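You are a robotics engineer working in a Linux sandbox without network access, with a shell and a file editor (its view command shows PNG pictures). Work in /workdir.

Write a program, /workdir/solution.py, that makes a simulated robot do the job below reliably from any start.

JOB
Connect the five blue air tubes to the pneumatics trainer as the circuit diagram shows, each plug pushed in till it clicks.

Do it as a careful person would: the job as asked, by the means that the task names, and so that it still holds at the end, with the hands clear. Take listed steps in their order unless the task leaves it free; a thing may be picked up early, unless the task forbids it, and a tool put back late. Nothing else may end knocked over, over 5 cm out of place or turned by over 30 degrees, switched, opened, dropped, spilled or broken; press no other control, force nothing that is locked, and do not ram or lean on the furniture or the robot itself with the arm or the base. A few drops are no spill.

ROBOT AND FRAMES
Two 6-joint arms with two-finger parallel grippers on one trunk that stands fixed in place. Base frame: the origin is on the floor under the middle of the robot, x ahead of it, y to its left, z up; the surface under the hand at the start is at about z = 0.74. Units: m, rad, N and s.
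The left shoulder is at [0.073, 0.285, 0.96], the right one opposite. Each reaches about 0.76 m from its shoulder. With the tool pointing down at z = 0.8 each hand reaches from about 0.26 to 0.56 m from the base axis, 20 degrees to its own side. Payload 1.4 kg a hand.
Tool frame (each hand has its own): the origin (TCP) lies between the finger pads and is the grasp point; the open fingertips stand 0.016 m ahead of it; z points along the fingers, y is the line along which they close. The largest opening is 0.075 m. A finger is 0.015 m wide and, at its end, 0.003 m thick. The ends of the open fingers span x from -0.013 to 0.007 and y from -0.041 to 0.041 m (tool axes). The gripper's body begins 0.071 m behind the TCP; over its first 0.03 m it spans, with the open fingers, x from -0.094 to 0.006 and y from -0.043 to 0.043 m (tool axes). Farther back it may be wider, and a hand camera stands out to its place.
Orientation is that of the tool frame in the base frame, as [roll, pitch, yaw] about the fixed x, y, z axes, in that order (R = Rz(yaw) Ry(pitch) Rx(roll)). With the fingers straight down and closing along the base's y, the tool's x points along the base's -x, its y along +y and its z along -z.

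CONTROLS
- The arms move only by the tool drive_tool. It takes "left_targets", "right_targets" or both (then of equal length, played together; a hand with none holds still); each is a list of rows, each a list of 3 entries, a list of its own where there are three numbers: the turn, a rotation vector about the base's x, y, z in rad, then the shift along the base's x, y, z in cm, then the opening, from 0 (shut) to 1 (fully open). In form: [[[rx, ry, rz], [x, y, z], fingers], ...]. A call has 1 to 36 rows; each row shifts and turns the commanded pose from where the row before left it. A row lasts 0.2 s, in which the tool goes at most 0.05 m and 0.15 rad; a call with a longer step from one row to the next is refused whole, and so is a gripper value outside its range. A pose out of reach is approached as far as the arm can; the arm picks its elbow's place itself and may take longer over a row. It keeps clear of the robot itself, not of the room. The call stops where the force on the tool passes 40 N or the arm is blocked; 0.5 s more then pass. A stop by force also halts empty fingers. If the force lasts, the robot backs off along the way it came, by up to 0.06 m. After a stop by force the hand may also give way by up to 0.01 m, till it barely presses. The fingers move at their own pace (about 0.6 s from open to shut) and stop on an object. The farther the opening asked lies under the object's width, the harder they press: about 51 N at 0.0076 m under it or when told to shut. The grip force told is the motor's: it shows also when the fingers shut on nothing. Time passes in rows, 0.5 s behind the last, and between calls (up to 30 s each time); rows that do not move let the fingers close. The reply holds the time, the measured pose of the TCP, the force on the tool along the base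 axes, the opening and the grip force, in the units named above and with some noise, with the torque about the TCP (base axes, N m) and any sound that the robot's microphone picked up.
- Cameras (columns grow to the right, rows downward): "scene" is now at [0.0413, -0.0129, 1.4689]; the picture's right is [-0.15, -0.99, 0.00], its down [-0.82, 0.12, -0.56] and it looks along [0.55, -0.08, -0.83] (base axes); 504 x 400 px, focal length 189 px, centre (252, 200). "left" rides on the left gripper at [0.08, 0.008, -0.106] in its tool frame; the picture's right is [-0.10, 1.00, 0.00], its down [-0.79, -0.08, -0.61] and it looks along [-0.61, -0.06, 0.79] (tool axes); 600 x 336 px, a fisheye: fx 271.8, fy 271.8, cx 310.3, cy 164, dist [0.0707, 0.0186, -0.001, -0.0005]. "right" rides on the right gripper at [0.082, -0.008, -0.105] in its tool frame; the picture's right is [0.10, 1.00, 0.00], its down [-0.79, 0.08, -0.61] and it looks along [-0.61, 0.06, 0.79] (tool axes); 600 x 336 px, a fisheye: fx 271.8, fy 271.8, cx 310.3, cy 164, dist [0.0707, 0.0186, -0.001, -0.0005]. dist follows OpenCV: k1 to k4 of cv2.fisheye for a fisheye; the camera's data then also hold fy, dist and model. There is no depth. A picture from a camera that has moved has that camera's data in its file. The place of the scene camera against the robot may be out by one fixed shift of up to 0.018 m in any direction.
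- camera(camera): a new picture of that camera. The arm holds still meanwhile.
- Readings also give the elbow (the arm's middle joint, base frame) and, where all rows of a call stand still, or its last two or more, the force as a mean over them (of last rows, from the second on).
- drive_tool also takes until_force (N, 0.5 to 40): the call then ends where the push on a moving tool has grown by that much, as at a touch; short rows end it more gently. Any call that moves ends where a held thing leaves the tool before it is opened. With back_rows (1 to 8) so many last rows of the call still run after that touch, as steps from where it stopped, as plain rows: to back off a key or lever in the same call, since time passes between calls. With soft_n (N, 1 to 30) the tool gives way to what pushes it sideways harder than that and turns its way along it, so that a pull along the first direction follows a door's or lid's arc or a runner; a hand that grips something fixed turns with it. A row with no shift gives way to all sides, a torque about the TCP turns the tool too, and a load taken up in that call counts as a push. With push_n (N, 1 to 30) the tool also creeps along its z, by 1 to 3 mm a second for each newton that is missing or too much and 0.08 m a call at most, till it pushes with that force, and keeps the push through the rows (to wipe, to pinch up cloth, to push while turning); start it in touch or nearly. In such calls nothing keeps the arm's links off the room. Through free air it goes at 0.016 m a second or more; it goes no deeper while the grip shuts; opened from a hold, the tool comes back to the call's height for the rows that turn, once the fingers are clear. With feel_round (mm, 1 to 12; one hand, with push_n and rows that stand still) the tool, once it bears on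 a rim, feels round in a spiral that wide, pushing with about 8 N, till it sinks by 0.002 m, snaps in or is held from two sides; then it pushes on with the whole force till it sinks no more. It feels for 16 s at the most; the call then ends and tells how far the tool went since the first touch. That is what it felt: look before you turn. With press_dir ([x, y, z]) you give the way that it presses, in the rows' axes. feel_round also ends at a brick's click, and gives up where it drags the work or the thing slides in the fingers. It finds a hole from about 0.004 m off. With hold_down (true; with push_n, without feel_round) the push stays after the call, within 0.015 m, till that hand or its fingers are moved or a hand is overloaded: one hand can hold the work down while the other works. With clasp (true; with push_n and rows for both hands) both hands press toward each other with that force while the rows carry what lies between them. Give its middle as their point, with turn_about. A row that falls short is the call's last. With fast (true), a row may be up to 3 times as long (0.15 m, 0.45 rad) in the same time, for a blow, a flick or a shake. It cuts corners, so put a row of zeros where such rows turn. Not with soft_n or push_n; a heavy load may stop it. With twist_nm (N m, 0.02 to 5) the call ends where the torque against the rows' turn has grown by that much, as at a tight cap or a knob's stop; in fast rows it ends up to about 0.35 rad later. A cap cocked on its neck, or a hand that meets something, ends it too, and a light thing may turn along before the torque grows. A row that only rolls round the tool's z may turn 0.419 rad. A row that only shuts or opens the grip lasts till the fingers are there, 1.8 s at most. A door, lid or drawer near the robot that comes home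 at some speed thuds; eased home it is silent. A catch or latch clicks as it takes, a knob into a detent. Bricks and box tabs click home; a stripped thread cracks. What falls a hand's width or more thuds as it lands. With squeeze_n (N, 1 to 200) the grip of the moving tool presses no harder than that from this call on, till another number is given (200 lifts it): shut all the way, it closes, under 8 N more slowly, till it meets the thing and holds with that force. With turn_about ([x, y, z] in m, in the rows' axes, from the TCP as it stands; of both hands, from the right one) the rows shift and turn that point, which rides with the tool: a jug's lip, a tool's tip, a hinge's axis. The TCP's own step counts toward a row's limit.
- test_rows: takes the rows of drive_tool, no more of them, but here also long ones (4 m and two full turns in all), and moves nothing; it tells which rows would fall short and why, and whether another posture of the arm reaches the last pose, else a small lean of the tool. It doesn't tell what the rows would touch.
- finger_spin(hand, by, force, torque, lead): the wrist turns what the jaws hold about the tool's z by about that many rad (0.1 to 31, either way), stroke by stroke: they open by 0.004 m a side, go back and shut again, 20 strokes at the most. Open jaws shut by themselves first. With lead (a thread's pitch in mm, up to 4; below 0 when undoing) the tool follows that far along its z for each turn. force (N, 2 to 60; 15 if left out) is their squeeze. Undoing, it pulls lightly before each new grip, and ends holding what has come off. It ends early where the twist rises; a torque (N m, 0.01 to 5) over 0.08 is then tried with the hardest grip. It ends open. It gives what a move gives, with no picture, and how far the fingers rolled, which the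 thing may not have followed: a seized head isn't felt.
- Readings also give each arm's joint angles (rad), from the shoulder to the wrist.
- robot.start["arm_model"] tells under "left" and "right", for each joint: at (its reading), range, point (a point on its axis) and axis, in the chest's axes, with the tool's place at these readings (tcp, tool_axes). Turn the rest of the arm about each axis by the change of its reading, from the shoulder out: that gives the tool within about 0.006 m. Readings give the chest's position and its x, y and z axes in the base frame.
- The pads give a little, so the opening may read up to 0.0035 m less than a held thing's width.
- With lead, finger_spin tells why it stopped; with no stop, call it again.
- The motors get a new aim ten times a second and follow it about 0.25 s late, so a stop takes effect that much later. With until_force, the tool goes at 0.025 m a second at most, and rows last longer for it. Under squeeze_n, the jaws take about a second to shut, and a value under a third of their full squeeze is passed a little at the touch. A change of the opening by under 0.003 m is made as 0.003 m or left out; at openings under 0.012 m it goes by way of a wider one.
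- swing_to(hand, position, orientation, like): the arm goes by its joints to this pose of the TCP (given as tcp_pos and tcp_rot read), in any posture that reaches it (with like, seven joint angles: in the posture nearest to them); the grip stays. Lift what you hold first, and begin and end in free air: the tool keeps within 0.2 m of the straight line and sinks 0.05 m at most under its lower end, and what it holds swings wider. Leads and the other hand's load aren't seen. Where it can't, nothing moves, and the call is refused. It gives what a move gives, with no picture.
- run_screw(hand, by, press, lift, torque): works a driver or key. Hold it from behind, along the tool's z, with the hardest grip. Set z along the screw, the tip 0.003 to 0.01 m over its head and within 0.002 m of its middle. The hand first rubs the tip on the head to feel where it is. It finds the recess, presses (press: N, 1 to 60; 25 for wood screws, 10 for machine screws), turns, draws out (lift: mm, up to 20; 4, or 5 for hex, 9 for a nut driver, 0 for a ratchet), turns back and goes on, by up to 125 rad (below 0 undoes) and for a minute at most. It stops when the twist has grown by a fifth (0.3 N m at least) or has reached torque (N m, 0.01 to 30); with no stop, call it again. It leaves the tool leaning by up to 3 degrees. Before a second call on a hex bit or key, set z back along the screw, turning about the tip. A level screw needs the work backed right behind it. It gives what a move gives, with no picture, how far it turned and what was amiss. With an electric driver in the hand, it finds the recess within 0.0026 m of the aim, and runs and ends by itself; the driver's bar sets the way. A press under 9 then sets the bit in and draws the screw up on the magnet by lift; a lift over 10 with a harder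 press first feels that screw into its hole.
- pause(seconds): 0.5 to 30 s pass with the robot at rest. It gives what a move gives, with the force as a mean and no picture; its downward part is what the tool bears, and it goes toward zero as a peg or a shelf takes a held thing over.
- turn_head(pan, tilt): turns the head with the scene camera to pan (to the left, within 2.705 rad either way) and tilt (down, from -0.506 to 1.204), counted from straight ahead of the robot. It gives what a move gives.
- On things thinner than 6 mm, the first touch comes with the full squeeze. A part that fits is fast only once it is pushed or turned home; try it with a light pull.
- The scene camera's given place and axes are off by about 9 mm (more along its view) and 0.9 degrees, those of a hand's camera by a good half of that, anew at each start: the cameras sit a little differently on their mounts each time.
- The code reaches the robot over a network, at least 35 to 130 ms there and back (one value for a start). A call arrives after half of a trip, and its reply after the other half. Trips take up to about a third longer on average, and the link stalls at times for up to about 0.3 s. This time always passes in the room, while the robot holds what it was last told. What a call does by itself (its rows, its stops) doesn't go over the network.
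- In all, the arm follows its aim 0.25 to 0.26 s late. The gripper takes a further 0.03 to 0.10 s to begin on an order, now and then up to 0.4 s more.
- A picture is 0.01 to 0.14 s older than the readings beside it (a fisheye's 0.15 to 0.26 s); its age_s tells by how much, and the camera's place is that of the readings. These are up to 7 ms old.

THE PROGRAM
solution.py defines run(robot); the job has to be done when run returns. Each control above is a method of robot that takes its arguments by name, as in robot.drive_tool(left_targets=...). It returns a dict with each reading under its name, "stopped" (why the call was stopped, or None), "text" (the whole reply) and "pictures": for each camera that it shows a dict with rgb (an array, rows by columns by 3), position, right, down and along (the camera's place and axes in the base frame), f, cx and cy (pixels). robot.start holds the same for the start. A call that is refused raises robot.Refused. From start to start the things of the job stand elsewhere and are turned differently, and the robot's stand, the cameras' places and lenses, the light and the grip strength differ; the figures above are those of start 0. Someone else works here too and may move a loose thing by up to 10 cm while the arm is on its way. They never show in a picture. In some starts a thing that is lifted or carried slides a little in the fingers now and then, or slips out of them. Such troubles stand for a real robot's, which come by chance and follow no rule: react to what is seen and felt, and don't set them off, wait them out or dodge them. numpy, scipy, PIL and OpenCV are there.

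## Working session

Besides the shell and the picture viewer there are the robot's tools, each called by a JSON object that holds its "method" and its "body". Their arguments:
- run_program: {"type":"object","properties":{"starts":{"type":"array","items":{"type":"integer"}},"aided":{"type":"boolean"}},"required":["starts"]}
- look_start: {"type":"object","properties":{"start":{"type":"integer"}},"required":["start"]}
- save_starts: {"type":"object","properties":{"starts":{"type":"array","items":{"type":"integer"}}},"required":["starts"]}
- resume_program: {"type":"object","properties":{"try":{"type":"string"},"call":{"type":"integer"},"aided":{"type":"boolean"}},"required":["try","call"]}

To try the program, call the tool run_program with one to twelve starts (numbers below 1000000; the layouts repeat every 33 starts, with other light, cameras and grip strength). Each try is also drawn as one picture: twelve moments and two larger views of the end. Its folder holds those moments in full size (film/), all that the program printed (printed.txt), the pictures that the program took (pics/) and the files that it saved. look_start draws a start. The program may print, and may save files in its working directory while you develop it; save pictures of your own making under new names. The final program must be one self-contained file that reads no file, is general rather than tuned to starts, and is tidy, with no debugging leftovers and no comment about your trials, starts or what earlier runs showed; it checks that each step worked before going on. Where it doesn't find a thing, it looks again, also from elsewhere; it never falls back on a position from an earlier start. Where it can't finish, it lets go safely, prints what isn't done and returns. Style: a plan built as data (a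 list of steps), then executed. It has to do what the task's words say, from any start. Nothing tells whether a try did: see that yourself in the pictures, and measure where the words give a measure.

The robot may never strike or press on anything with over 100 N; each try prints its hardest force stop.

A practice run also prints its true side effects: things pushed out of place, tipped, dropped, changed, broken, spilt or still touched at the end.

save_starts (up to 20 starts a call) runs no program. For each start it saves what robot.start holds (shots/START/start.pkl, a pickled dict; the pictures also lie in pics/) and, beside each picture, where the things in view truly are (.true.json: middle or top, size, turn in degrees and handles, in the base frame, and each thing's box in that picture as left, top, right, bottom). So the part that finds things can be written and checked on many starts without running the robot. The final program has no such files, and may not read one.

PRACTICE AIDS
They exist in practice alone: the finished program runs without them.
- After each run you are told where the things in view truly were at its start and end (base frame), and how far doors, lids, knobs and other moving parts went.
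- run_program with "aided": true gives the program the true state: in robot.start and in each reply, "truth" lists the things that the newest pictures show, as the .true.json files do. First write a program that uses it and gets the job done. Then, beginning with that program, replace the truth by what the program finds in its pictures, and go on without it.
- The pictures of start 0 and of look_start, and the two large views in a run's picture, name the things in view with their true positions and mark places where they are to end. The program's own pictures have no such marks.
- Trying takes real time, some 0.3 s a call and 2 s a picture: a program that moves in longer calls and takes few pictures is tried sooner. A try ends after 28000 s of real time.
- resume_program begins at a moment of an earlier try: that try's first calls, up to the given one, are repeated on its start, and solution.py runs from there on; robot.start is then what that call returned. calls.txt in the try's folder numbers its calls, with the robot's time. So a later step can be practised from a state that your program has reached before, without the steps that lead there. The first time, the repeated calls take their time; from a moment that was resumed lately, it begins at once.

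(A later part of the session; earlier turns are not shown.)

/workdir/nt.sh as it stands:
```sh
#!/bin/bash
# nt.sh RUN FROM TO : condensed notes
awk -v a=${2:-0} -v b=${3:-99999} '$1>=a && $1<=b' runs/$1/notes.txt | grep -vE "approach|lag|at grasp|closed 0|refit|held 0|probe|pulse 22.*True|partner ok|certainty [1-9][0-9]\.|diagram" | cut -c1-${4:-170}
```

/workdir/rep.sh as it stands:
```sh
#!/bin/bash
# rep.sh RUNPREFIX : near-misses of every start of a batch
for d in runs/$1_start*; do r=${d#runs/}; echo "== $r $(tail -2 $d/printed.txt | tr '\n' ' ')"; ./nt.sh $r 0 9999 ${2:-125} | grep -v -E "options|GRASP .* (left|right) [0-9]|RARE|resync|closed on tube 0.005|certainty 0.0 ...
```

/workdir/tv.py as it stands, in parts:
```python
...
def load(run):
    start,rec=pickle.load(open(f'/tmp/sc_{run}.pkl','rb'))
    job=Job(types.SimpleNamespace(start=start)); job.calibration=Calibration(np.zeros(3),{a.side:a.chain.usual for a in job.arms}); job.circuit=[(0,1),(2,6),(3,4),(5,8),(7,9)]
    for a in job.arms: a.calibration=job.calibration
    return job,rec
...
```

{"method": "run_program", "body": {"starts": [132,101,106,108,109,111,112,113,114], "aided": true}}

```text
start 132: the program ran to its end; ended at 625 s after 478 calls; force stops 0; side effects: none; picture: runs/031_start132/film.png
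truly, at the start (base frame, m): blue air tube middle [0.329, 0.242, 0.744]; tube plug middle [0.438, 0.276, 0.746], turned -94.0 degrees; tube plug middle [0.432, 0.193, 0.746], turned -94.0 degrees; blue air tube middle [0.337, 0.069, 0.745]; tube plug middle [0.452, 0.058, 0.746], turned -116.0 degrees; tube plug middle [0.41, -0.017, 0.747], turned -117.0 degrees; blue air tube middle [0.417, -0.031, 0.744]; tube plug middle [0.522, 0.014, 0.746], turned -88.0 degrees; tube plug middle [0.524, -0.07, 0.746], turned -88.0 degrees; blue air tube middle [0.402, -0.141, 0.744]; tube plug middle [0.514, -0.117, 0.746], turned -100.0 degrees; tube plug middle [0.5, -0.2, 0.746], turned -100.0 degrees; blue air tube middle [0.391, -0.369, 0.744]; tube plug middle [0.504, -0.36, 0.746], turned -107.0 degrees; tube plug middle [0.48, -0.44, 0.746], turned -107.0 degrees
truly, at the end (base frame, m): blue air tube middle [0.424, 0.165, 0.765]; tube plug middle [0.529, 0.205, 0.784], turned -90.0 degrees; tube plug middle [0.529, 0.125, 0.784], turned -90.0 degrees; blue air tube middle [0.424, 0.001, 0.769]; tube plug middle [0.529, 0.035, 0.784], turned -91.0 degrees; tube plug middle [0.528, -0.037, 0.785], turned -92.0 degrees; blue air tube middle [0.436, -0.037, 0.773]; tube plug middle [0.529, 0.079, 0.785], turned -87.0 degrees; tube plug middle [0.528, -0.152, 0.785], turned -94.0 degrees; blue air tube middle [0.431, -0.175, 0.766]; tube plug middle [0.529, -0.083, 0.785], turned -89.0 degrees; tube plug middle [0.528, -0.268, 0.784], turned -91.0 degrees; blue air tube middle [0.431, -0.295, 0.769]; tube plug middle [0.528, -0.198, 0.785], turned -88.0 degrees; tube plug middle [0.529, -0.392, 0.785], turned -90.0 degrees
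All five tubes are connected.
calls 479

start 101: the program ran to its end; ended at 561 s after 447 calls; force stops 0; side effects: none; picture: runs/031_start101/film.png
truly, at the start (base frame, m): blue air tube middle [0.369, 0.197, 0.744]; tube plug middle [0.475, 0.238, 0.746], turned -91.0 degrees; tube plug middle [0.474, 0.154, 0.746], turned -90.0 degrees; blue air tube middle [0.268, 0.055, 0.743]; tube plug middle [0.372, 0.103, 0.746], turned -87.0 degrees; tube plug middle [0.377, 0.019, 0.746], turned -87.0 degrees; blue air tube middle [0.411, -0.042, 0.744]; tube plug middle [0.514, 0.009, 0.746], turned -85.0 degrees; tube plug middle [0.521, -0.075, 0.746], turned -85.0 degrees; blue air tube middle [0.313, -0.139, 0.744]; tube plug middle [0.418, -0.095, 0.746], turned -89.0 degrees; tube plug middle [0.42, -0.179, 0.746], turned -89.0 degrees; blue air tube middle [0.281, -0.28, 0.743]; tube plug middle [0.389, -0.243, 0.746], turned -93.0 degrees; tube plug middle [0.385, -0.327, 0.746], turned -93.0 degrees
truly, at the end (base frame, m): blue air tube middle [0.424, 0.265, 0.768]; tube plug middle [0.529, 0.305, 0.785], turned -90.0 degrees; tube plug middle [0.529, 0.225, 0.785], turned -90.0 degrees; blue air tube middle [0.425, 0.098, 0.765]; tube plug middle [0.529, 0.135, 0.785], turned -90.0 degrees; tube plug middle [0.529, 0.062, 0.785], turned -90.0 degrees; blue air tube middle [0.437, 0.064, 0.772]; tube plug middle [0.529, 0.179, 0.785], turned -88.0 degrees; tube plug middle [0.528, -0.052, 0.785], turned -92.0 degrees; blue air tube middle [0.43, -0.074, 0.769]; tube plug middle [0.529, 0.017, 0.785], turned -89.0 degrees; tube plug middle [0.528, -0.168, 0.784], turned -91.0 degrees; blue air tube middle [0.431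, -0.194, 0.769]; tube plug middle [0.528, -0.098, 0.784], turned -88.0 degrees; tube plug middle [0.529, -0.292, 0.785], turned -91.0 degrees
All five tubes are connected.
calls 448

start 106: the program ran to its end; ended at 643 s after 494 calls; force stops 0; side effects: none; picture: runs/031_start106/film.png
truly, at the start (base frame, m): blue air tube middle [0.286, 0.172, 0.744]; tube plug middle [0.393, 0.205, 0.748], turned -95.0 degrees; tube plug middle [0.39, 0.122, 0.746], turned -96.0 degrees; blue air tube middle [0.416, 0.224, 0.744]; tube plug middle [0.528, 0.2, 0.746], turned -124.0 degrees; tube plug middle [0.481, 0.131, 0.746], turned -122.0 degrees; blue air tube middle [0.344, -0.029, 0.744]; tube plug middle [0.458, -0.024, 0.746], turned -109.0 degrees; tube plug middle [0.431, -0.104, 0.746], turned -109.0 degrees; blue air tube middle [0.3, -0.164, 0.744]; tube plug middle [0.413, -0.154, 0.746], turned -107.0 degrees; tube plug middle [0.389, -0.235, 0.746], turned -107.0 degrees; blue air tube middle [0.412, -0.401, 0.744]; tube plug middle [0.513, -0.348, 0.746], turned -84.0 degrees; tube plug middle [0.522, -0.431, 0.746], turned -84.0 degrees
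truly, at the end (base frame, m): blue air tube middle [0.425, 0.048, 0.763]; tube plug middle [0.529, 0.085, 0.784], turned -90.0 degrees; tube plug middle [0.528, 0.012, 0.784], turned -89.0 degrees; blue air tube middle [0.424, 0.214, 0.769]; tube plug middle [0.528, 0.255, 0.785], turned -90.0 degrees; tube plug middle [0.529, 0.175, 0.785], turned -90.0 degrees; blue air tube middle [0.437, 0.013, 0.77]; tube plug middle [0.528, 0.129, 0.784], turned -86.0 degrees; tube plug middle [0.528, -0.102, 0.785], turned -92.0 degrees; blue air tube middle [0.43, -0.124, 0.769]; tube plug middle [0.529, -0.033, 0.784], turned -88.0 degrees; tube plug middle [0.528, -0.218, 0.784], turned -91.0 degrees; blue air tube middle [0.431, -0.244, 0.769]; tube plug middle [0.529, -0.148, 0.785], turned -88.0 degrees; tube plug middle [0.528, -0.342, 0.784], turned -91.0 degrees
All five tubes are connected.
calls 495

start 108: the program ran to its end; ended at 564 s after 448 calls; force stops 0; side effects: none; picture: runs/031_start108/film.png
truly, at the start (base frame, m): blue air tube middle [0.314, 0.141, 0.746]; tube plug middle [0.405, 0.208, 0.746], turned -76.0 degrees; tube plug middle [0.428, 0.129, 0.746], turned -74.0 degrees; blue air tube middle [0.383, 0.108, 0.744]; tube plug middle [0.493, 0.13, 0.746], turned -101.0 degrees; tube plug middle [0.481, 0.047, 0.746], turned -101.0 degrees; blue air tube middle [0.343, -0.06, 0.744]; tube plug middle [0.42, 0.024, 0.746], turned -64.0 degrees; tube plug middle [0.457, -0.051, 0.746], turned -64.0 degrees; blue air tube middle [0.347, -0.177, 0.744]; tube plug middle [0.462, -0.177, 0.746], turned -112.0 degrees; tube plug middle [0.43, -0.255, 0.746], turned -112.0 degrees; blue air tube middle [0.371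, -0.407, 0.744]; tube plug middle [0.452, -0.327, 0.746], turned -67.0 degrees; tube plug middle [0.485, -0.404, 0.746], turned -67.0 degrees
truly, at the end (base frame, m): blue air tube middle [0.424, 0.215, 0.766]; tube plug middle [0.529, 0.255, 0.785], turned -90.0 degrees; tube plug middle [0.529, 0.175, 0.784], turned -90.0 degrees; blue air tube middle [0.425, 0.051, 0.765]; tube plug middle [0.529, 0.085, 0.784], turned -90.0 degrees; tube plug middle [0.528, 0.013, 0.785], turned -91.0 degrees; blue air tube middle [0.438, 0.012, 0.769]; tube plug middle [0.529, 0.129, 0.785], turned -88.0 degrees; tube plug middle [0.529, -0.102, 0.785], turned -92.0 degrees; blue air tube middle [0.43, -0.125, 0.769]; tube plug middle [0.529, -0.033, 0.785], turned -89.0 degrees; tube plug middle [0.529, -0.218, 0.785], turned -91.0 degrees; blue air tube middle [0.431, -0.244, 0.771]; tube plug middle [0.529, -0.148, 0.785], turned -89.0 degrees; tube plug middle [0.529, -0.342, 0.785], turned -90.0 degrees
All five tubes are connected.
calls 449

start 109: the program ran to its end; ended at 709 s after 557 calls; force stops 0; side effects: none; picture: runs/031_start109/film.png
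truly, at the start (base frame, m): blue air tube middle [0.401, 0.287, 0.744]; tube plug middle [0.515, 0.29, 0.746], turned -110.0 degrees; tube plug middle [0.487, 0.211, 0.746], turned -110.0 degrees; blue air tube middle [0.389, -0.003, 0.744]; tube plug middle [0.461, 0.086, 0.746], turned -61.0 degrees; tube plug middle [0.502, 0.013, 0.746], turned -60.0 degrees; blue air tube middle [0.384, -0.116, 0.744]; tube plug middle [0.49, -0.08, 0.746], turned -90.0 degrees; tube plug middle [0.49, -0.164, 0.746], turned -90.0 degrees; blue air tube middle [0.301, -0.196, 0.744]; tube plug middle [0.412, -0.168, 0.746], turned -98.0 degrees; tube plug middle [0.401, -0.252, 0.746], turned -98.0 degrees; blue air tube middle [0.396, -0.323, 0.744]; tube plug middle [0.503, -0.283, 0.746], turned -91.0 degrees; tube plug middle [0.501, -0.367, 0.746], turned -91.0 degrees; circuit diagram middle [0.713, -0.138, 0.873], turned -90.0 degrees
truly, at the end (base frame, m): blue air tube middle [0.424, 0.165, 0.767]; tube plug middle [0.529, 0.205, 0.785], turned -90.0 degrees; tube plug middle [0.529, 0.125, 0.785], turned -90.0 degrees; blue air tube middle [0.425, -0.001, 0.764]; tube plug middle [0.529, 0.035, 0.784], turned -90.0 degrees; tube plug middle [0.529, -0.038, 0.784], turned -90.0 degrees; blue air tube middle [0.437, -0.033, 0.771]; tube plug middle [0.529, 0.079, 0.785], turned -88.0 degrees; tube plug middle [0.529, -0.152, 0.785], turned -92.0 degrees; blue air tube middle [0.43, -0.174, 0.769]; tube plug middle [0.529, -0.083, 0.785], turned -88.0 degrees; tube plug middle [0.528, -0.268, 0.784], turned -91.0 degrees; blue air tube middle [0.43, -0.296, 0.771]; tube plug middle [0.528, -0.198, 0.785], turned -88.0 degrees; tube plug middle [0.528, -0.392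, 0.785], turned -91.0 degrees
All five tubes are connected.
calls 558

start 111: the program ran to its end; ended at 620 s after 499 calls; force stops 0; side effects: none; picture: runs/031_start111/film.png
truly, at the start (base frame, m): blue air tube middle [0.405, 0.331, 0.744]; tube plug middle [0.518, 0.314, 0.746], turned -120.0 degrees; tube plug middle [0.476, 0.242, 0.746], turned -120.0 degrees; blue air tube middle [0.397, 0.036, 0.744]; tube plug middle [0.499, 0.09, 0.746], turned -83.0 degrees; tube plug middle [0.506, 0.005, 0.746], turned -83.0 degrees; blue air tube middle [0.408, -0.007, 0.745]; tube plug middle [0.513, 0.035, 0.746], turned -90.0 degrees; tube plug middle [0.514, -0.036, 0.746], turned -82.0 degrees; blue air tube middle [0.333, -0.188, 0.744]; tube plug middle [0.414, -0.108, 0.746], turned -67.0 degrees; tube plug middle [0.447, -0.185, 0.746], turned -67.0 degrees; blue air tube middle [0.362, -0.361, 0.744]; tube plug middle [0.455, -0.295, 0.746], turned -76.0 degrees; tube plug middle [0.475, -0.376, 0.746], turned -76.0 degrees; teal t-shirt middle [0.448, -0.791, 0.77], its own corners (two of the hem, then the upper outer ends) [[0.37, -0.77, 0.742], [0.437, -0.819, 0.744], [0.436, -0.876, 0.741], [0.393, -0.701, 0.741]], the middle of its top edge [0.546, -0.815, 0.749], 17% lying open
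truly, at the end (base frame, m): blue air tube middle [0.424, 0.265, 0.765]; tube plug middle [0.529, 0.305, 0.784], turned -90.0 degrees; tube plug middle [0.529, 0.225, 0.784], turned -89.0 degrees; blue air tube middle [0.425, 0.097, 0.764]; tube plug middle [0.529, 0.135, 0.785], turned -90.0 degrees; tube plug middle [0.529, 0.062, 0.784], turned -89.0 degrees; blue air tube middle [0.437, 0.062, 0.772]; tube plug middle [0.529, 0.179, 0.785], turned -87.0 degrees; tube plug middle [0.529, -0.052, 0.785], turned -92.0 degrees; blue air tube middle [0.43, -0.074, 0.77]; tube plug middle [0.529, 0.017, 0.785], turned -89.0 degrees; tube plug middle [0.528, -0.168, 0.784], turned -91.0 degrees; blue air tube middle [0.431, -0.194, 0.769]; tube plug middle [0.528, -0.098, 0.784], turned -88.0 degrees; tube plug middle [0.528, -0.292, 0.784], turned -91.0 degrees
All five tubes are connected.
calls 500

start 112: the program ran to its end; ended at 574 s after 458 calls; force stops 0; side effects: none; picture: runs/031_start112/film.png
truly, at the start (base frame, m): blue air tube middle [0.34, 0.275, 0.744]; tube plug middle [0.426, 0.35, 0.746], turned -71.0 degrees; tube plug middle [0.454, 0.271, 0.746], turned -71.0 degrees; blue air tube middle [0.293, 0.155, 0.743]; tube plug middle [0.407, 0.154, 0.746], turned -112.0 degrees; tube plug middle [0.376, 0.076, 0.746], turned -112.0 degrees; blue air tube middle [0.386, -0.07, 0.75]; tube plug middle [0.452, 0.02, 0.746], turned -57.0 degrees; tube plug middle [0.497, -0.05, 0.746], turned -57.0 degrees; blue air tube middle [0.311, -0.086, 0.744]; tube plug middle [0.41, -0.029, 0.746], turned -81.0 degrees; tube plug middle [0.422, -0.112, 0.746], turned -81.0 degrees; blue air tube middle [0.373, -0.292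, 0.744]; tube plug middle [0.459, -0.217, 0.746], turned -70.0 degrees; tube plug middle [0.487, -0.296, 0.746], turned -70.0 degrees
truly, at the end (base frame, m): blue air tube middle [0.425, 0.264, 0.765]; tube plug middle [0.529, 0.305, 0.784], turned -90.0 degrees; tube plug middle [0.529, 0.225, 0.784], turned -90.0 degrees; blue air tube middle [0.425, 0.097, 0.763]; tube plug middle [0.529, 0.135, 0.784], turned -90.0 degrees; tube plug middle [0.528, 0.062, 0.784], turned -89.0 degrees; blue air tube middle [0.437, 0.065, 0.773]; tube plug middle [0.529, 0.179, 0.785], turned -87.0 degrees; tube plug middle [0.529, -0.052, 0.785], turned -92.0 degrees; blue air tube middle [0.429, -0.075, 0.772]; tube plug middle [0.529, 0.017, 0.785], turned -88.0 degrees; tube plug middle [0.528, -0.168, 0.784], turned -92.0 degrees; blue air tube middle [0.431, -0.194, 0.771]; tube plug middle [0.528, -0.098, 0.784], turned -88.0 degrees; tube plug middle [0.528, -0.292, 0.784], turned -91.0 degrees
All five tubes are connected.
calls 459

start 113: the program ran to its end; ended at 662 s after 509 calls; force stops 0; side effects: none; picture: runs/031_start113/film.png
truly, at the start (base frame, m): blue air tube middle [0.347, 0.296, 0.744]; tube plug middle [0.42, 0.384, 0.746], turned -62.0 degrees; tube plug middle [0.46, 0.31, 0.746], turned -62.0 degrees; blue air tube middle [0.296, 0.106, 0.746]; tube plug middle [0.409, 0.134, 0.747], turned -97.0 degrees; tube plug middle [0.394, 0.044, 0.746], turned -101.0 degrees; blue air tube middle [0.398, 0.157, 0.744]; tube plug middle [0.512, 0.167, 0.746], turned -107.0 degrees; tube plug middle [0.488, 0.087, 0.746], turned -106.0 degrees; blue air tube middle [0.286, -0.039, 0.743]; tube plug middle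 [0.4, -0.033, 0.746], turned -109.0 degrees; tube plug middle [0.373, -0.112, 0.746], turned -108.0 degrees; blue air tube middle [0.413, -0.188, 0.744]; tube plug middle [0.473, -0.09, 0.746], turned -53.0 degrees; tube plug middle [0.523, -0.157, 0.746], turned -53.0 degrees
truly, at the end (base frame, m): blue air tube middle [0.425, 0.315, 0.764]; tube plug middle [0.529, 0.355, 0.784], turned -90.0 degrees; tube plug middle [0.529, 0.275, 0.784], turned -90.0 degrees; blue air tube middle [0.437, 0.113, 0.771]; tube plug middle [0.529, 0.229, 0.785], turned -87.0 degrees; tube plug middle [0.528, -0.002, 0.785], turned -93.0 degrees; blue air tube middle [0.425, 0.149, 0.763]; tube plug middle [0.529, 0.185, 0.784], turned -90.0 degrees; tube plug middle [0.529, 0.112, 0.784], turned -90.0 degrees; blue air tube middle [0.442, -0.014, 0.773]; tube plug middle [0.528, 0.067, 0.784], turned -90.0 degrees; tube plug middle [0.528, -0.118, 0.784], turned -91.0 degrees; blue air tube middle [0.431, -0.145, 0.773]; tube plug middle [0.529, -0.048, 0.785], turned -89.0 degrees; tube plug middle [0.529, -0.242, 0.785], turned -92.0 degrees; teal t-shirt middle [0.448, -0.741, 0.77], its own corners (two of the hem, then the upper outer ends) [[0.37, -0.72, 0.742], [0.437, -0.769, 0.744], [0.436, -0.826, 0.741], [0.393, -0.651, 0.741]], the middle of its top edge [0.546, -0.765, 0.749], 17% lying open
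All five tubes are connected.
calls 510

start 114: the program ran to its end; ended at 706 s after 543 calls; force stops 0; side effects: none; picture: runs/031_start114/film.png
truly, at the start (base frame, m): blue air tube middle [0.355, 0.235, 0.744]; tube plug middle [0.41, 0.334, 0.746], turned -52.0 degrees; tube plug middle [0.466, 0.267, 0.746], turned -52.0 degrees; blue air tube middle [0.353, 0.188, 0.748]; tube plug middle [0.456, 0.139, 0.747], turned -137.0 degrees; tube plug middle [0.401, 0.088, 0.746], turned -132.0 degrees; blue air tube middle [0.399, 0.015, 0.744]; tube plug middle [0.496, 0.075, 0.746], turned -80.0 degrees; tube plug middle [0.51, -0.008, 0.746], turned -80.0 degrees; blue air tube middle [0.349, -0.172, 0.748]; tube plug middle [0.433, -0.093, 0.746], turned -68.0 degrees; tube plug middle [0.459, -0.164, 0.746], turned -63.0 degrees; blue air tube middle [0.357, -0.165, 0.746]; tube plug middle [0.467, -0.144, 0.747], turned -100.0 degrees; tube plug middle [0.456, -0.222, 0.746], turned -99.0 degrees
truly, at the end (base frame, m): blue air tube middle [0.424, 0.265, 0.767]; tube plug middle [0.529, 0.305, 0.785], turned -90.0 degrees; tube plug middle [0.529, 0.225, 0.785], turned -90.0 degrees; blue air tube middle [0.425, 0.099, 0.764]; tube plug middle [0.529, 0.135, 0.784], turned -91.0 degrees; tube plug middle [0.529, 0.062, 0.784], turned -89.0 degrees; blue air tube middle [0.437, 0.065, 0.77]; tube plug middle [0.529, 0.179, 0.785], turned -88.0 degrees; tube plug middle [0.528, -0.052, 0.784], turned -92.0 degrees; blue air tube middle [0.43, -0.077, 0.769]; tube plug middle [0.529, 0.017, 0.785], turned -89.0 degrees; tube plug middle [0.529, -0.168, 0.785], turned -92.0 degrees; blue air tube middle [0.431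, -0.195, 0.772]; tube plug middle [0.529, -0.098, 0.785], turned -89.0 degrees; tube plug middle [0.529, -0.292, 0.785], turned -91.0 degrees
All five tubes are connected.
calls 544
```

```bash
cd /workdir && cp -r src src_031 && ./rep.sh 031 | cut -c1-140
```

```text
== 031_start101 All five tubes are connected. calls 448 
417 pulse 22 [ 0.3 -0.3 0. ] False
== 031_start106 All five tubes are connected. calls 495 
90 TROUBLE the fingers did not close on the plug
== 031_start108 All five tubes are connected. calls 449 
== 031_start109 All five tubes are connected. calls 558 
156 GRASP [3, 4] right None [-0.081 -0.261 0.005] -0.2435 0.0 -0.0 0.024 1.1238 (2, ([-0.07, -0.02, 0. , -0. , -0. 
423 GRASP [9, 7] right None [-0.106 -0.49 0.006] 0.5323 0.35 -0.0 0.03 1.8494 (2, ([-0.06, 0.01, 0. , 0. , 0. ,
444 GRASP [9, 7] right None [-0.155 -0.477 0.005] 1.0365 0.0 -0.0 0.03 2.1785 (2, ([-0.02, 0.01, 0. , -0. , 0. , 
464 GRASP [9, 7] right None [-0.167 -0.489 0.005] 1.059 0.0 -0.0 0.03 2.3005 (2, ([-0.02, 0. , 0. , 0. , 0. , 
484 GRASP [9, 7] right None [-0.175 -0.504 0.005] 1.0799 0.0 -0.0 0.03 2.8376 (2, ([ 0.09, -0.01, 0. , -0. , -0. , 
== 031_start111 All five tubes are connected. calls 500 
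69 pulse 26 [4.2 0.3 1.5] False
76 stopped left stopped in row 6 (left hand): the held thing left the tool; the commanded pose is now the measured one
76 TROUBLE the left hand does not get where it should
95 TROUBLE the tube is caught
== 031_start112 All five tubes are connected. calls 459 
== 031_start113 All five tubes are connected. calls 510 
384 GRASP [9, 7] right None [-0.119 -0.486 0.008] 0.6635 0.35 -0.0 0.03 2.1897 (2, ([-0.04, 0.01, 0. , -0. , 0. ,
== 031_start114 All five tubes are connected. calls 544 
203 GRASP [3, 4] left None [-0.117 -0.246 0.005] -0.3135 0.0 -0.0 0.019 1.5563 (2, ([-0.03, -0.02, 0. , -0. , 0. ,
226 GRASP [3, 4] right None [-0.125 -0.28 0.005] 2.409 0.0 -0.0 0.024 0.9156 (2, ([ 0.02, 0.01, 0. , 0. , -0. , 
== 031_start132 All five tubes are connected. calls 479 
153 certainty 1.4957
153 GRASP [4, 3] left None [-0.072 -0.108 0.006] 0.581 0.35 -0.01 0.019 0.5015 (2, ([ 0.03, -0.02, 0. , 0. , -0. ,
161 closed on tube 0.0107
438 pulse 22 [ 0.3 0. -1.2] False
```

{"method": "run_program", "body": {"starts": [115,116,119,120,122,126,127,130,131], "aided": true}}

```text
start 115: the program ran to its end; ended at 662 s after 512 calls; force stops 0; side effects: none; picture: runs/032_start115/film.png
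truly, at the start (base frame, m): blue air tube middle [0.349, 0.405, 0.744]; tube plug middle [0.462, 0.42, 0.746], turned -104.0 degrees; tube plug middle [0.442, 0.339, 0.746], turned -104.0 degrees; blue air tube middle [0.32, 0.268, 0.744]; tube plug middle [0.432, 0.25, 0.746], turned -121.0 degrees; tube plug middle [0.389, 0.178, 0.746], turned -121.0 degrees; blue air tube middle [0.316, 0.074, 0.744]; tube plug middle [0.425, 0.109, 0.746], turned -94.0 degrees; tube plug middle [0.419, 0.025, 0.746], turned -94.0 degrees; blue air tube middle [0.333, -0.031, 0.744]; tube plug middle [0.447, -0.036, 0.746], turned -114.0 degrees; tube plug middle [0.413, -0.113, 0.746], turned -114.0 degrees; blue air tube middle [0.323, -0.293, 0.744]; tube plug middle [0.411, -0.22, 0.746], turned -72.0 degrees; tube plug middle [0.437, -0.3, 0.746], turned -72.0 degrees; circuit diagram middle [0.657, 0.009, 0.873], turned -89.0 degrees
truly, at the end (base frame, m): blue air tube middle [0.374, 0.314, 0.767]; tube plug middle [0.479, 0.355, 0.784], turned -90.0 degrees; tube plug middle [0.479, 0.275, 0.785], turned -90.0 degrees; blue air tube middle [0.373, 0.151, 0.768]; tube plug middle [0.478, 0.185, 0.784], turned -92.0 degrees; tube plug middle [0.478, 0.113, 0.785], turned -93.0 degrees; blue air tube middle [0.387, 0.113, 0.77]; tube plug middle [0.479, 0.229, 0.785], turned -88.0 degrees; tube plug middle [0.478, -0.002, 0.784], turned -93.0 degrees; blue air tube middle [0.38, -0.024, 0.768]; tube plug middle [0.479, 0.067, 0.784], turned -89.0 degrees; tube plug middle [0.478, -0.117, 0.784], turned -91.0 degrees; blue air tube middle [0.381, -0.144, 0.768]; tube plug middle [0.479, -0.048, 0.784], turned -88.0 degrees; tube plug middle [0.478, -0.241, 0.784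], turned -91.0 degrees; teal t-shirt middle [0.398, -0.74, 0.77], its own corners (two of the hem, then the upper outer ends) [[0.321, -0.719, 0.742], [0.387, -0.769, 0.744], [0.386, -0.826, 0.741], [0.343, -0.651, 0.741]], the middle of its top edge [0.497, -0.765, 0.749], 17% lying open
All five tubes are connected.
calls 513

start 116: the program ran to its end; ended at 752 s after 580 calls; force stops 0; side effects: none; picture: runs/032_start116/film.png
truly, at the start (base frame, m): blue air tube middle [0.375, 0.235, 0.748]; tube plug middle [0.445, 0.325, 0.746], turned -60.0 degrees; tube plug middle [0.489, 0.249, 0.746], turned -63.0 degrees; blue air tube middle [0.356, 0.216, 0.745]; tube plug middle [0.455, 0.166, 0.747], turned -139.0 degrees; tube plug middle [0.407, 0.115, 0.746], turned -132.0 degrees; blue air tube middle [0.377, -0.031, 0.744]; tube plug middle [0.472, 0.032, 0.746], turned -79.0 degrees; tube plug middle [0.489, -0.051, 0.746], turned -78.0 degrees; blue air tube middle [0.356, -0.218, 0.744]; tube plug middle [0.435, -0.142, 0.746], turned -63.0 degrees; tube plug middle [0.474, -0.217, 0.746], turned -63.0 degrees; blue air tube middle [0.303, -0.316, 0.744]; tube plug middle [0.405, -0.265, 0.746], turned -85.0 degrees; tube plug middle [0.413, -0.348, 0.746], turned -85.0 degrees; teal t-shirt middle [0.448, -0.79, 0.77], its own corners (two of the hem, then the upper outer ends) [[0.371, -0.769, 0.742], [0.437, -0.819, 0.744], [0.436, -0.876, 0.741], [0.393, -0.701, 0.741]], the middle of its top edge [0.547, -0.815, 0.749], 17% lying open
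truly, at the end (base frame, m): blue air tube middle [0.427, 0.245, 0.769]; tube plug middle [0.529, 0.305, 0.784], turned -89.0 degrees; tube plug middle [0.528, 0.225, 0.784], turned -88.0 degrees; blue air tube middle [0.435, 0.135, 0.766]; tube plug middle [0.528, 0.136, 0.785], turned -92.0 degrees; tube plug middle [0.529, 0.063, 0.784], turned -92.0 degrees; blue air tube middle [0.437, 0.065, 0.773]; tube plug middle [0.529, 0.179, 0.785], turned -87.0 degrees; tube plug middle [0.528, -0.051, 0.785], turned -94.0 degrees; blue air tube middle [0.43, -0.069, 0.769]; tube plug middle [0.528, 0.017, 0.785], turned -87.0 degrees; tube plug middle [0.528, -0.167, 0.784], turned -91.0 degrees; blue air tube middle [0.431, -0.194, 0.769]; tube plug middle [0.528, -0.098, 0.784], turned -88.0 degrees; tube plug middle [0.528, -0.292, 0.784], turned -91.0 degrees
All five tubes are connected.
calls 581

start 119: the program ran to its end; ended at 543 s after 436 calls; force stops 0; side effects: none; picture: runs/032_start119/film.png
truly, at the start (base frame, m): blue air tube middle [0.297, 0.358, 0.744]; tube plug middle [0.411, 0.352, 0.746], turned -115.0 degrees; tube plug middle [0.376, 0.275, 0.746], turned -115.0 degrees; blue air tube middle [0.394, 0.118, 0.744]; tube plug middle [0.5, 0.16, 0.746], turned -90.0 degrees; tube plug middle [0.5, 0.076, 0.746], turned -90.0 degrees; blue air tube middle [0.397, -0.028, 0.744]; tube plug middle [0.496, 0.028, 0.746], turned -82.0 degrees; tube plug middle [0.508, -0.055, 0.746], turned -82.0 degrees; blue air tube middle [0.312, -0.125, 0.744]; tube plug middle [0.424, -0.102, 0.746], turned -100.0 degrees; tube plug middle [0.409, -0.185, 0.746], turned -100.0 degrees; blue air tube middle [0.35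, -0.241, 0.744]; tube plug middle [0.464, -0.231, 0.746], turned -106.0 degrees; tube plug middle [0.44, -0.311, 0.746], turned -106.0 degrees
truly, at the end (base frame, m): blue air tube middle [0.425, 0.265, 0.765]; tube plug middle [0.529, 0.305, 0.784], turned -90.0 degrees; tube plug middle [0.529, 0.225, 0.784], turned -90.0 degrees; blue air tube middle [0.425, 0.098, 0.764]; tube plug middle [0.529, 0.135, 0.785], turned -91.0 degrees; tube plug middle [0.529, 0.062, 0.785], turned -90.0 degrees; blue air tube middle [0.437, 0.065, 0.772]; tube plug middle [0.529, 0.179, 0.785], turned -88.0 degrees; tube plug middle [0.528, -0.052, 0.785], turned -94.0 degrees; blue air tube middle [0.43, -0.074, 0.77]; tube plug middle [0.528, 0.017, 0.784], turned -88.0 degrees; tube plug middle [0.528, -0.168, 0.784], turned -91.0 degrees; blue air tube middle [0.431, -0.194, 0.769]; tube plug middle [0.528, -0.098, 0.784], turned -88.0 degrees; tube plug middle [0.528, -0.292, 0.784], turned -91.0 degrees
All five tubes are connected.
calls 437

start 120: the program ran to its end; ended at 600 s after 471 calls; force stops 0; side effects: none; picture: runs/032_start120/film.png
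truly, at the start (base frame, m): blue air tube middle [0.408, 0.312, 0.744]; tube plug middle [0.499, 0.382, 0.746], turned -74.0 degrees; tube plug middle [0.522, 0.301, 0.746], turned -74.0 degrees; blue air tube middle [0.399, 0.161, 0.744]; tube plug middle [0.51, 0.19, 0.746], turned -97.0 degrees; tube plug middle [0.5, 0.107, 0.746], turned -96.0 degrees; blue air tube middle [0.356, 0.003, 0.744]; tube plug middle [0.464, 0.041, 0.746], turned -93.0 degrees; tube plug middle [0.46, -0.046, 0.746], turned -94.0 degrees; blue air tube middle [0.312, 0.004, 0.746]; tube plug middle [0.42, -0.02, 0.746], turned -125.0 degrees; tube plug middle [0.385, -0.083, 0.746], turned -119.0 degrees; blue air tube middle [0.412, -0.256, 0.744]; tube plug middle [0.515, -0.207, 0.746], turned -86.0 degrees; tube plug middle [0.521, -0.291, 0.746], turned -86.0 degrees
truly, at the end (base frame, m): blue air tube middle [0.424, 0.264, 0.766]; tube plug middle [0.529, 0.305, 0.784], turned -90.0 degrees; tube plug middle [0.529, 0.225, 0.785], turned -90.0 degrees; blue air tube middle [0.424, 0.099, 0.768]; tube plug middle [0.529, 0.135, 0.784], turned -90.0 degrees; tube plug middle [0.528, 0.062, 0.785], turned -90.0 degrees; blue air tube middle [0.431, -0.075, 0.766]; tube plug middle [0.529, 0.017, 0.785], turned -89.0 degrees; tube plug middle [0.529, -0.168, 0.785], turned -90.0 degrees; blue air tube middle [0.436, 0.064, 0.775]; tube plug middle [0.529, 0.179, 0.785], turned -87.0 degrees; tube plug middle [0.529, -0.052, 0.785], turned -92.0 degrees; blue air tube middle [0.431, -0.194, 0.769]; tube plug middle [0.529, -0.098, 0.785], turned -89.0 degrees; tube plug middle [0.528, -0.292, 0.784], turned -91.0 degrees
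All five tubes are connected.
calls 472

start 122: the program ran to its end; ended at 659 s after 505 calls; force stops 0; side effects: none; picture: runs/032_start122/film.png
truly, at the start (base frame, m): blue air tube middle [0.347, 0.309, 0.744]; tube plug middle [0.447, 0.365, 0.746], turned -83.0 degrees; tube plug middle [0.458, 0.281, 0.746], turned -83.0 degrees; blue air tube middle [0.401, 0.235, 0.744]; tube plug middle [0.523, 0.249, 0.746], turned -122.0 degrees; tube plug middle [0.478, 0.177, 0.746], turned -122.0 degrees; blue air tube middle [0.388, -0.026, 0.744]; tube plug middle [0.455, 0.067, 0.746], turned -57.0 degrees; tube plug middle [0.499, -0.004, 0.746], turned -57.0 degrees; blue air tube middle [0.358, -0.068, 0.746]; tube plug middle [0.458, -0.105, 0.747], turned -133.0 degrees; tube plug middle [0.432, -0.149, 0.746], turned -117.0 degrees; blue air tube middle [0.31, -0.278, 0.744]; tube plug middle [0.422, -0.254, 0.746], turned -99.0 degrees; tube plug middle [0.408, -0.337, 0.746], turned -99.0 degrees
truly, at the end (base frame, m): blue air tube middle [0.425, 0.268, 0.765]; tube plug middle [0.529, 0.305, 0.785], turned -91.0 degrees; tube plug middle [0.528, 0.225, 0.784], turned -89.0 degrees; blue air tube middle [0.433, 0.067, 0.765]; tube plug middle [0.528, 0.135, 0.784], turned -92.0 degrees; tube plug middle [0.528, 0.063, 0.784], turned -91.0 degrees; blue air tube middle [0.438, 0.062, 0.766]; tube plug middle [0.528, 0.179, 0.784], turned -89.0 degrees; tube plug middle [0.528, -0.052, 0.784], turned -93.0 degrees; blue air tube middle [0.431, -0.074, 0.765]; tube plug middle [0.528, 0.017, 0.784], turned -88.0 degrees; tube plug middle [0.528, -0.168, 0.784], turned -91.0 degrees; blue air tube middle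 [0.431, -0.194, 0.766]; tube plug middle [0.528, -0.098, 0.784], turned -88.0 degrees; tube plug middle [0.528, -0.292, 0.784], turned -91.0 degrees
All five tubes are connected.
calls 506

start 126: the program ran to its end; ended at 846 s after 661 calls; force stops 0; side effects: none; picture: runs/032_start126/film.png
truly, at the start (base frame, m): blue air tube middle [0.37, 0.444, 0.744]; tube plug middle [0.479, 0.478, 0.746], turned -94.0 degrees; tube plug middle [0.473, 0.394, 0.746], turned -94.0 degrees; blue air tube middle [0.299, 0.206, 0.744]; tube plug middle [0.392, 0.273, 0.746], turned -75.0 degrees; tube plug middle [0.413, 0.192, 0.746], turned -75.0 degrees; blue air tube middle [0.41, 0.225, 0.748]; tube plug middle [0.522, 0.222, 0.746], turned -113.0 degrees; tube plug middle [0.49, 0.145, 0.746], turned -113.0 degrees; blue air tube middle [0.328, 0.065, 0.744]; tube plug middle [0.431, 0.114, 0.746], turned -86.0 degrees; tube plug middle [0.437, 0.03, 0.746], turned -86.0 degrees; blue air tube middle [0.382, -0.226, 0.744]; tube plug middle [0.495, -0.211, 0.746], turned -104.0 degrees; tube plug middle [0.475, -0.293, 0.746], turned -104.0 degrees
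truly, at the end (base frame, m): blue air tube middle [0.425, 0.364, 0.765]; tube plug middle [0.529, 0.405, 0.784], turned -91.0 degrees; tube plug middle [0.529, 0.325, 0.785], turned -90.0 degrees; blue air tube middle [0.431, -0.094, 0.77]; tube plug middle [0.528, 0.002, 0.784], turned -88.0 degrees; tube plug middle [0.528, -0.192, 0.784], turned -91.0 degrees; blue air tube middle [0.426, 0.199, 0.764]; tube plug middle [0.529, 0.235, 0.784], turned -91.0 degrees; tube plug middle [0.528, 0.162, 0.784], turned -90.0 degrees; blue air tube middle [0.447, 0.173, 0.774]; tube plug middle [0.529, 0.279, 0.785], turned -87.0 degrees; tube plug middle [0.528, 0.048, 0.785], turned -93.0 degrees; blue air tube middle [0.43, 0.02, 0.769]; tube plug middle [0.528, 0.116, 0.785], turned -85.0 degrees; tube plug middle [0.528, -0.067, 0.785], turned -93.0 degrees; teal t-shirt middle [0.448, -0.691, 0.77], its own corners (two of the hem, then the upper outer ends) [[0.37, -0.67, 0.742], [0.437, -0.719, 0.744], [0.436, -0.776, 0.741], [0.393, -0.601, 0.741]], the middle of its top edge [0.546, -0.715, 0.749], 17% lying open
All five tubes are connected.
calls 662

start 127: the program ran to its end; ended at 646 s after 502 calls; force stops 0; side effects: none; picture: runs/032_start127/film.png
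truly, at the start (base frame, m): blue air tube middle [0.365, 0.293, 0.744]; tube plug middle [0.462, 0.353, 0.746], turned -80.0 degrees; tube plug middle [0.477, 0.271, 0.746], turned -80.0 degrees; blue air tube middle [0.359, 0.164, 0.744]; tube plug middle [0.47, 0.187, 0.746], turned -98.0 degrees; tube plug middle [0.46, 0.122, 0.746], turned -90.0 degrees; blue air tube middle [0.399, 0.053, 0.744]; tube plug middle [0.514, 0.045, 0.746], turned -115.0 degrees; tube plug middle [0.475, -0.03, 0.746], turned -115.0 degrees; blue air tube middle [0.366, -0.074, 0.744]; tube plug middle [0.479, -0.086, 0.746], turned -118.0 degrees; tube plug middle [0.44, -0.161, 0.746], turned -118.0 degrees; blue air tube middle [0.41, -0.269, 0.744]; tube plug middle [0.524, -0.26, 0.746], turned -107.0 degrees; tube plug middle [0.499, -0.34, 0.746], turned -107.0 degrees
truly, at the end (base frame, m): blue air tube middle [0.424, 0.265, 0.767]; tube plug middle [0.529, 0.305, 0.784], turned -91.0 degrees; tube plug middle [0.529, 0.225, 0.785], turned -91.0 degrees; blue air tube middle [0.423, 0.102, 0.769]; tube plug middle [0.529, 0.135, 0.785], turned -92.0 degrees; tube plug middle [0.528, 0.063, 0.785], turned -93.0 degrees; blue air tube middle [0.437, 0.063, 0.772]; tube plug middle [0.529, 0.179, 0.785], turned -88.0 degrees; tube plug middle [0.529, -0.052, 0.785], turned -92.0 degrees; blue air tube middle [0.43, -0.074, 0.769]; tube plug middle [0.529, 0.017, 0.785], turned -89.0 degrees; tube plug middle [0.528, -0.168, 0.784], turned -91.0 degrees; blue air tube middle [0.431, -0.194, 0.768]; tube plug middle [0.528, -0.098, 0.784], turned -88.0 degrees; tube plug middle [0.528, -0.292, 0.784], turned -91.0 degrees
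All five tubes are connected.
calls 503

start 130: the program ran to its end; ended at 601 s after 476 calls; force stops 0; side effects: none; picture: runs/032_start130/film.png
truly, at the start (base frame, m): blue air tube middle [0.318, 0.143, 0.746]; tube plug middle [0.42, 0.207, 0.746], turned -79.0 degrees; tube plug middle [0.428, 0.103, 0.747], turned -88.0 degrees; blue air tube middle [0.411, 0.112, 0.744]; tube plug middle [0.498, 0.183, 0.746], turned -73.0 degrees; tube plug middle [0.525, 0.112, 0.746], turned -69.0 degrees; blue air tube middle [0.392, 0.027, 0.744]; tube plug middle [0.51, 0.06, 0.746], turned -111.0 degrees; tube plug middle [0.48, -0.019, 0.746], turned -111.0 degrees; blue air tube middle [0.41, -0.135, 0.744]; tube plug middle [0.522, -0.161, 0.746], turned -125.0 degrees; tube plug middle [0.47, -0.235, 0.746], turned -128.0 degrees; blue air tube middle [0.369, -0.243, 0.745]; tube plug middle [0.471, -0.187, 0.747], turned -83.0 degrees; tube plug middle [0.477, -0.271, 0.746], turned -81.0 degrees
truly, at the end (base frame, m): blue air tube middle [0.424, 0.216, 0.768]; tube plug middle [0.529, 0.255, 0.785], turned -90.0 degrees; tube plug middle [0.529, 0.175, 0.785], turned -91.0 degrees; blue air tube middle [0.424, 0.048, 0.767]; tube plug middle [0.529, 0.085, 0.784], turned -92.0 degrees; tube plug middle [0.528, 0.012, 0.784], turned -90.0 degrees; blue air tube middle [0.441, 0.004, 0.768]; tube plug middle [0.529, 0.129, 0.785], turned -88.0 degrees; tube plug middle [0.529, -0.102, 0.785], turned -93.0 degrees; blue air tube middle [0.431, -0.126, 0.766]; tube plug middle [0.529, -0.033, 0.784], turned -89.0 degrees; tube plug middle [0.528, -0.218, 0.784], turned -91.0 degrees; blue air tube middle [0.431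, -0.245, 0.769]; tube plug middle [0.528, -0.148, 0.784], turned -88.0 degrees; tube plug middle [0.528, -0.342, 0.784], turned -91.0 degrees
All five tubes are connected.
calls 477

start 131: the program ran to its end; ended at 550 s after 449 calls; force stops 0; side effects: none; picture: runs/032_start131/film.png
truly, at the start (base frame, m): blue air tube middle [0.283, 0.285, 0.743]; tube plug middle [0.394, 0.312, 0.746], turned -98.0 degrees; tube plug middle [0.382, 0.229, 0.746], turned -98.0 degrees; blue air tube middle [0.288, 0.113, 0.743]; tube plug middle [0.392, 0.161, 0.746], turned -87.0 degrees; tube plug middle [0.396, 0.078, 0.746], turned -87.0 degrees; blue air tube middle [0.411, 0.045, 0.747]; tube plug middle [0.48, 0.136, 0.746], turned -60.0 degrees; tube plug middle [0.523, 0.063, 0.746], turned -60.0 degrees; blue air tube middle [0.385, -0.161, 0.744]; tube plug middle [0.482, -0.101, 0.746], turned -80.0 degrees; tube plug middle [0.496, -0.184, 0.746], turned -80.0 degrees; blue air tube middle [0.348, -0.316, 0.744]; tube plug middle [0.458, -0.286, 0.746], turned -96.0 degrees; tube plug middle [0.449, -0.37, 0.746], turned -96.0 degrees
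truly, at the end (base frame, m): blue air tube middle [0.424, 0.264, 0.765]; tube plug middle [0.528, 0.305, 0.784], turned -90.0 degrees; tube plug middle [0.529, 0.225, 0.784], turned -89.0 degrees; blue air tube middle [0.436, 0.063, 0.769]; tube plug middle [0.528, 0.178, 0.784], turned -84.0 degrees; tube plug middle [0.529, -0.051, 0.785], turned -93.0 degrees; blue air tube middle [0.434, 0.07, 0.77]; tube plug middle [0.529, 0.135, 0.784], turned -90.0 degrees; tube plug middle [0.528, 0.062, 0.785], turned -87.0 degrees; blue air tube middle [0.43, -0.074, 0.769]; tube plug middle [0.529, 0.017, 0.785], turned -89.0 degrees; tube plug middle [0.528, -0.168, 0.784], turned -91.0 degrees; blue air tube middle [0.431, -0.194, 0.769]; tube plug middle [0.529, -0.098, 0.785], turned -88.0 degrees; tube plug middle [0.529, -0.292, 0.784], turned -91.0 degrees
All five tubes are connected.
calls 450
```

```bash
cd /workdir && ./rep.sh 032 | cut -c1-130; awk '$1>=60 && $1<=100' runs/031_start111/notes.txt | grep -v -E "approach|lag" | cut -c1-170
```

```text
== 032_start115 All five tubes are connected. calls 513 
267 TROUBLE the fingers did not close on the plug
279 GRASP [6, 2] left None [-0.149 -0.275 0.005] -2.6044 0.0 -0.0 0.024 1.8073 (2, ([-0.04, -0.01, 0. , 0. , 0. ,
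== 032_start116 All five tubes are connected. calls 581 
230 TROUBLE the plug does not go into valve 4
545 pulse 22 [ 0.2 0.1 -0.3] False
== 032_start119 All five tubes are connected. calls 437 
== 032_start120 All five tubes are connected. calls 472 
74 pulse 22 [0.3 1.1 0.4] False
== 032_start122 All five tubes are connected. calls 506 
82 GRASP [0, 1] left None [-0.207 -0.011 0.008] -0.9568 0.0 -0.0 0.03 2.2535 (2, ([ 0.05, -0.03, 0. , 0. , 0. , -
== 032_start126 All five tubes are connected. calls 662 
180 pulse 22 [ 2.6 -0.8 -2. ] False
321 PARTNER NOT FOUND [0.514 0.021 0.746]
321 GRASP [8, 5] left None [-0.061 -0.385 0.005] 0.1639 0.35 -0.0 0.03 1.2305 (2, ([-0.09, 0.03, 0. , 0. , 0. , 
453 GRASP [7, 9] left None [-0.221 -0.24 0.005] 0.239 0.0 -0.0 0.03 8.6205 (2, ([ 0.04, -0.12, 0. , 0. , 0. , 0
502 TROUBLE the tube is caught
530 TROUBLE the tube is caught
580 GRASP [7, 9] left None [-0.149 -0.474 0.005] -0.0774 0.35 -0.0 0.03 2.2129 (2, ([-0.05, 0.03, 0. , -0. , 0. ,
== 032_start127 All five tubes are connected. calls 503 
249 stopped left stopped in row 2 (left hand): the held thing left the tool; the commanded pose is now the measured one
249 TROUBLE the fingers have lost their hold
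260 GRASP [6, 2] left None [-0.158 -0.277 0.005] -2.7389 0.0 -0.0 0.03 1.9513 (2, ([-0.04, -0.02, 0. , -0. , -0. , 
== 032_start130 All five tubes are connected. calls 477 
322 GRASP [8, 5] right None [-0.119 -0.374 0.005] 0.4292 0.35 -0.0 0.03 2.5283 (2, ([-0.06, 0.01, 0. , 0. , 0. ,
446 pulse 22 [ 0.2 -0.9 0.1] False
== 032_start131 All five tubes are connected. calls 450 
64 held 0.0102 [-1.8 -0.4 -1.3 -1.1  0.1  2. ] [-2.8 -0.4 -1.7 -1.1 -2.2  2. ] [0.608 0.886 0.963]
67 probe [-0.029 -0.014 -0.   ] [ 3.5 -0.2  2.1] 0.5927
68 pulse 22 [ 5.2 -0.1  1.8] False
69 stopped left stopped in row 9 (left hand): the arm was blocked; the commanded pose is now the measured one
69 pulse 26 [4.2 0.3 1.5] False
71 resync [ 17.8  -0.2   3.    3.6 -72.9  -1.3]
72 resync [ 17.4  -0.1   3.5   3.5 -69.9  -1.3]
73 resync [ 16.5   0.1   3.7   1.5 -63.   -0.4]
74 resync [ 15.8   0.9   4.1   3.1 -59.9   0.7]
75 resync [ 15.3   1.1   4.6   1.8 -67.    1.6]
76 stopped left stopped in row 6 (left hand): the held thing left the tool; the commanded pose is now the measured one
76 TROUBLE the left hand does not get where it should
87 options [('l', 0, 0.304, 0.0), ('l', 1, 0.193, 0.1), ('l', 0, 0.088, 5.0), ('l', 0, 0.034, 6.1), ('l', 1, 0.005, 6.5)]
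87 GRASP [0, 1] left 0 [-0.014 -0.001  0.046] -0.0283 0.45 -0.01 0.03 0.003 None
89 refit [ 0.6  0.7 -1.8] 0.6185 [0.62  0.622 0.995] [-1.  -0.6 -3.3 -0.4 -0.9  1. ]
92 at grasp [-0.7 -0.9  0.7  0.5  1.5 -2.6]
93 closed 0.0104 [-0.9 -0.4  0.3  1.4  1.5 -1.2]
95 TROUBLE the tube is caught
```

```bash
cd /workdir && export OMP_NUM_THREADS=1 OPENBLAS_NUM_THREADS=1 && awk '$1>=95 && $1<=135' runs/031_start111/notes.txt | grep -v -E "approach|lag" | cut -c1-150 | head -14; python3 - <<'E'
import pickle,numpy as np,re
log,_=pickle.load(open('runs/031_start111/log.pkl','rb'))
for i in list(range(66,78))+list(range(93,101)):
    n,k,r=log[i]
    if n=='camera': continue
    T=[t['centre'] for t in r.get('truth',[]) or [] if t['name']=='tube plug' and t['centre'][2]>0.77]
    h=re.findall(r'[^\n]*(?:heard|sound|snap|click)[^\n]*',r['text'])
    print(i,len(k['left_targets']),r['left_tcp_pos'],r['left_ft_force'],r['left_opening'],T,h)
for i,(n,k,r) in enumerate(log):
    if 'snap' in r.get('text',''): print(i,end=' ')
for i,(n,k,r) in enumerate(log[:130]):
    if n=='camera' and i>60: print(i,[t['centre'] for t in r.get('truth',[]) or [] if t['name']=='tube plug' and t['centre'][2]>0.77])
E
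```

```text
95 TROUBLE the tube is caught
107 options [('l', 0, 0.305, 0.0), ('l', 1, 0.196, 0.1), ('l', 0, 0.088, 5.0), ('l', 0, 0.034, 6.0), ('l', 1, 0.004, 6.4)]
107 GRASP [0, 1] left 0 [-0.04   0.     0.006] 0.019 0.45 -0.01 0.03 0.0001 None
109 refit [ 0.026 -0.287 -0.079] 0.6112 [0.76  0.733 1.   ] [-3.1 -0.4 -1.7  0.4 -1.2  0. ]
112 at grasp [-0.  -0.6  0.3 -0.4 -0.1  2.4]
113 closed 0.0102 [ 0.9 -0.5  0.5  1.5  0.1  3.2]
121 held 0.0102 [-2.1 -0.6 -0.5 -0.8 -8.6 -8. ] [-2.1 -0.6 -0.1 -0.8 -8.9 -8. ] [0.967 0.887 0.989]
126 held 0.0104 [-2.6  0.5 -1.4  0.3  0.1  1. ] [-2.9  0.5 -2.6  0.3 -3.1  1. ] [0.296 0.884 0.997]
129 probe [-0.026 -0.018 -0.005] [ 2.9 -1.   0.6] 0.7943
130 pulse 22 [7.6 0.  0. ] True
66 4 [0.5031, 0.3038, 0.8044] [-1.1, 0.3, 0.1] 0.0102 [[0.518, 0.306, 0.785]] []
67 4 [0.5085, 0.3027, 0.8061] [-0.4, 0.7, -0.8] 0.0102 [[0.521, 0.304, 0.785]] []
68 11 [0.5137, 0.3026, 0.8079] [-6.9, -0.4, 1.8] 0.0102 [[0.527, 0.304, 0.786]] []
69 13 [0.5127, 0.303, 0.8076] [0.0, -0.2, -3.1] 0.0102 [[0.527, 0.304, 0.786]] []
70 3 [0.511, 0.3031, 0.8072] [8.0, 0.1, -5.8] 0.0102 [[0.527, 0.304, 0.786]] []
71 4 [0.5109, 0.3028, 0.8071] [2.6, 0.3, -5.3] 0.0102 [[0.527, 0.304, 0.786]] []
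72 4 [0.5105, 0.3029, 0.8076] [6.7, 0.9, -8.2] 0.0102 [[0.527, 0.304, 0.786]] []
73 4 [0.5096, 0.3031, 0.8078] [9.7, -0.1, -9.2] 0.0102 [[0.527, 0.304, 0.786]] []
74 4 [0.5089, 0.3039, 0.8082] [12.5, 0.3, -10.9] 0.0102 [[0.527, 0.304, 0.787]] []
75 4 [0.5084, 0.3041, 0.8087] [14.1, 0.3, -11.9] 0.0102 [[0.527, 0.304, 0.787]] []
76 10 [0.4401, 0.318, 0.8138] [-0.6, -0.2, -1.9] 0.0 [[0.526, 0.305, 0.785]] []
77 2 [0.4397, 0.318, 0.8134] [-0.1, -0.1, -0.4] 0.0 [[0.526, 0.305, 0.785]] []
93 2 [0.5153, 0.3047, 0.7976] [-0.9, 0.4, 1.2] 0.0104 [[0.526, 0.305, 0.785]] []
94 2 [0.5134, 0.3048, 0.7966] [10.5, -0.5, -0.6] 0.0104 [[0.526, 0.305, 0.783]] []
95 5 [0.487, 0.3049, 0.7869] [-1.8, 0.2, 1.1] 0.0104 [[0.498, 0.305, 0.773]] []
96 2 [0.4866, 0.3047, 0.7866] [0.3, -0.3, -0.2] 0.0104 [[0.498, 0.305, 0.773]] []
97 2 [0.4866, 0.3046, 0.7866] [0.1, -0.8, 0.2] 0.0243 [] []
98 3 [0.4648, 0.3035, 0.8288] [2.4, -0.5, -0.6] 0.0243 [] []
99 2 [0.4621, 0.3048, 0.8609] [4.7, 0.2, -1.0] 0.0243 [] []
100 6 [0.4167, 0.3357, 0.9082] [-1.8, -0.7, -0.3] 0.0243 [] []
130 167 203 243 277 316 358 396 437 475 64 [[0.507, 0.306, 0.785]]
81 [[0.526, 0.305, 0.785]]
83 [[0.526, 0.305, 0.785]]
85 [[0.526, 0.305, 0.785]]
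87 [[0.526, 0.305, 0.785]]
89 [[0.526, 0.305, 0.785]]
101 []
103 []
105 []
107 []
109 []
121 [[0.407, 0.305, 0.804]]
126 [[0.505, 0.305, 0.786]]
```

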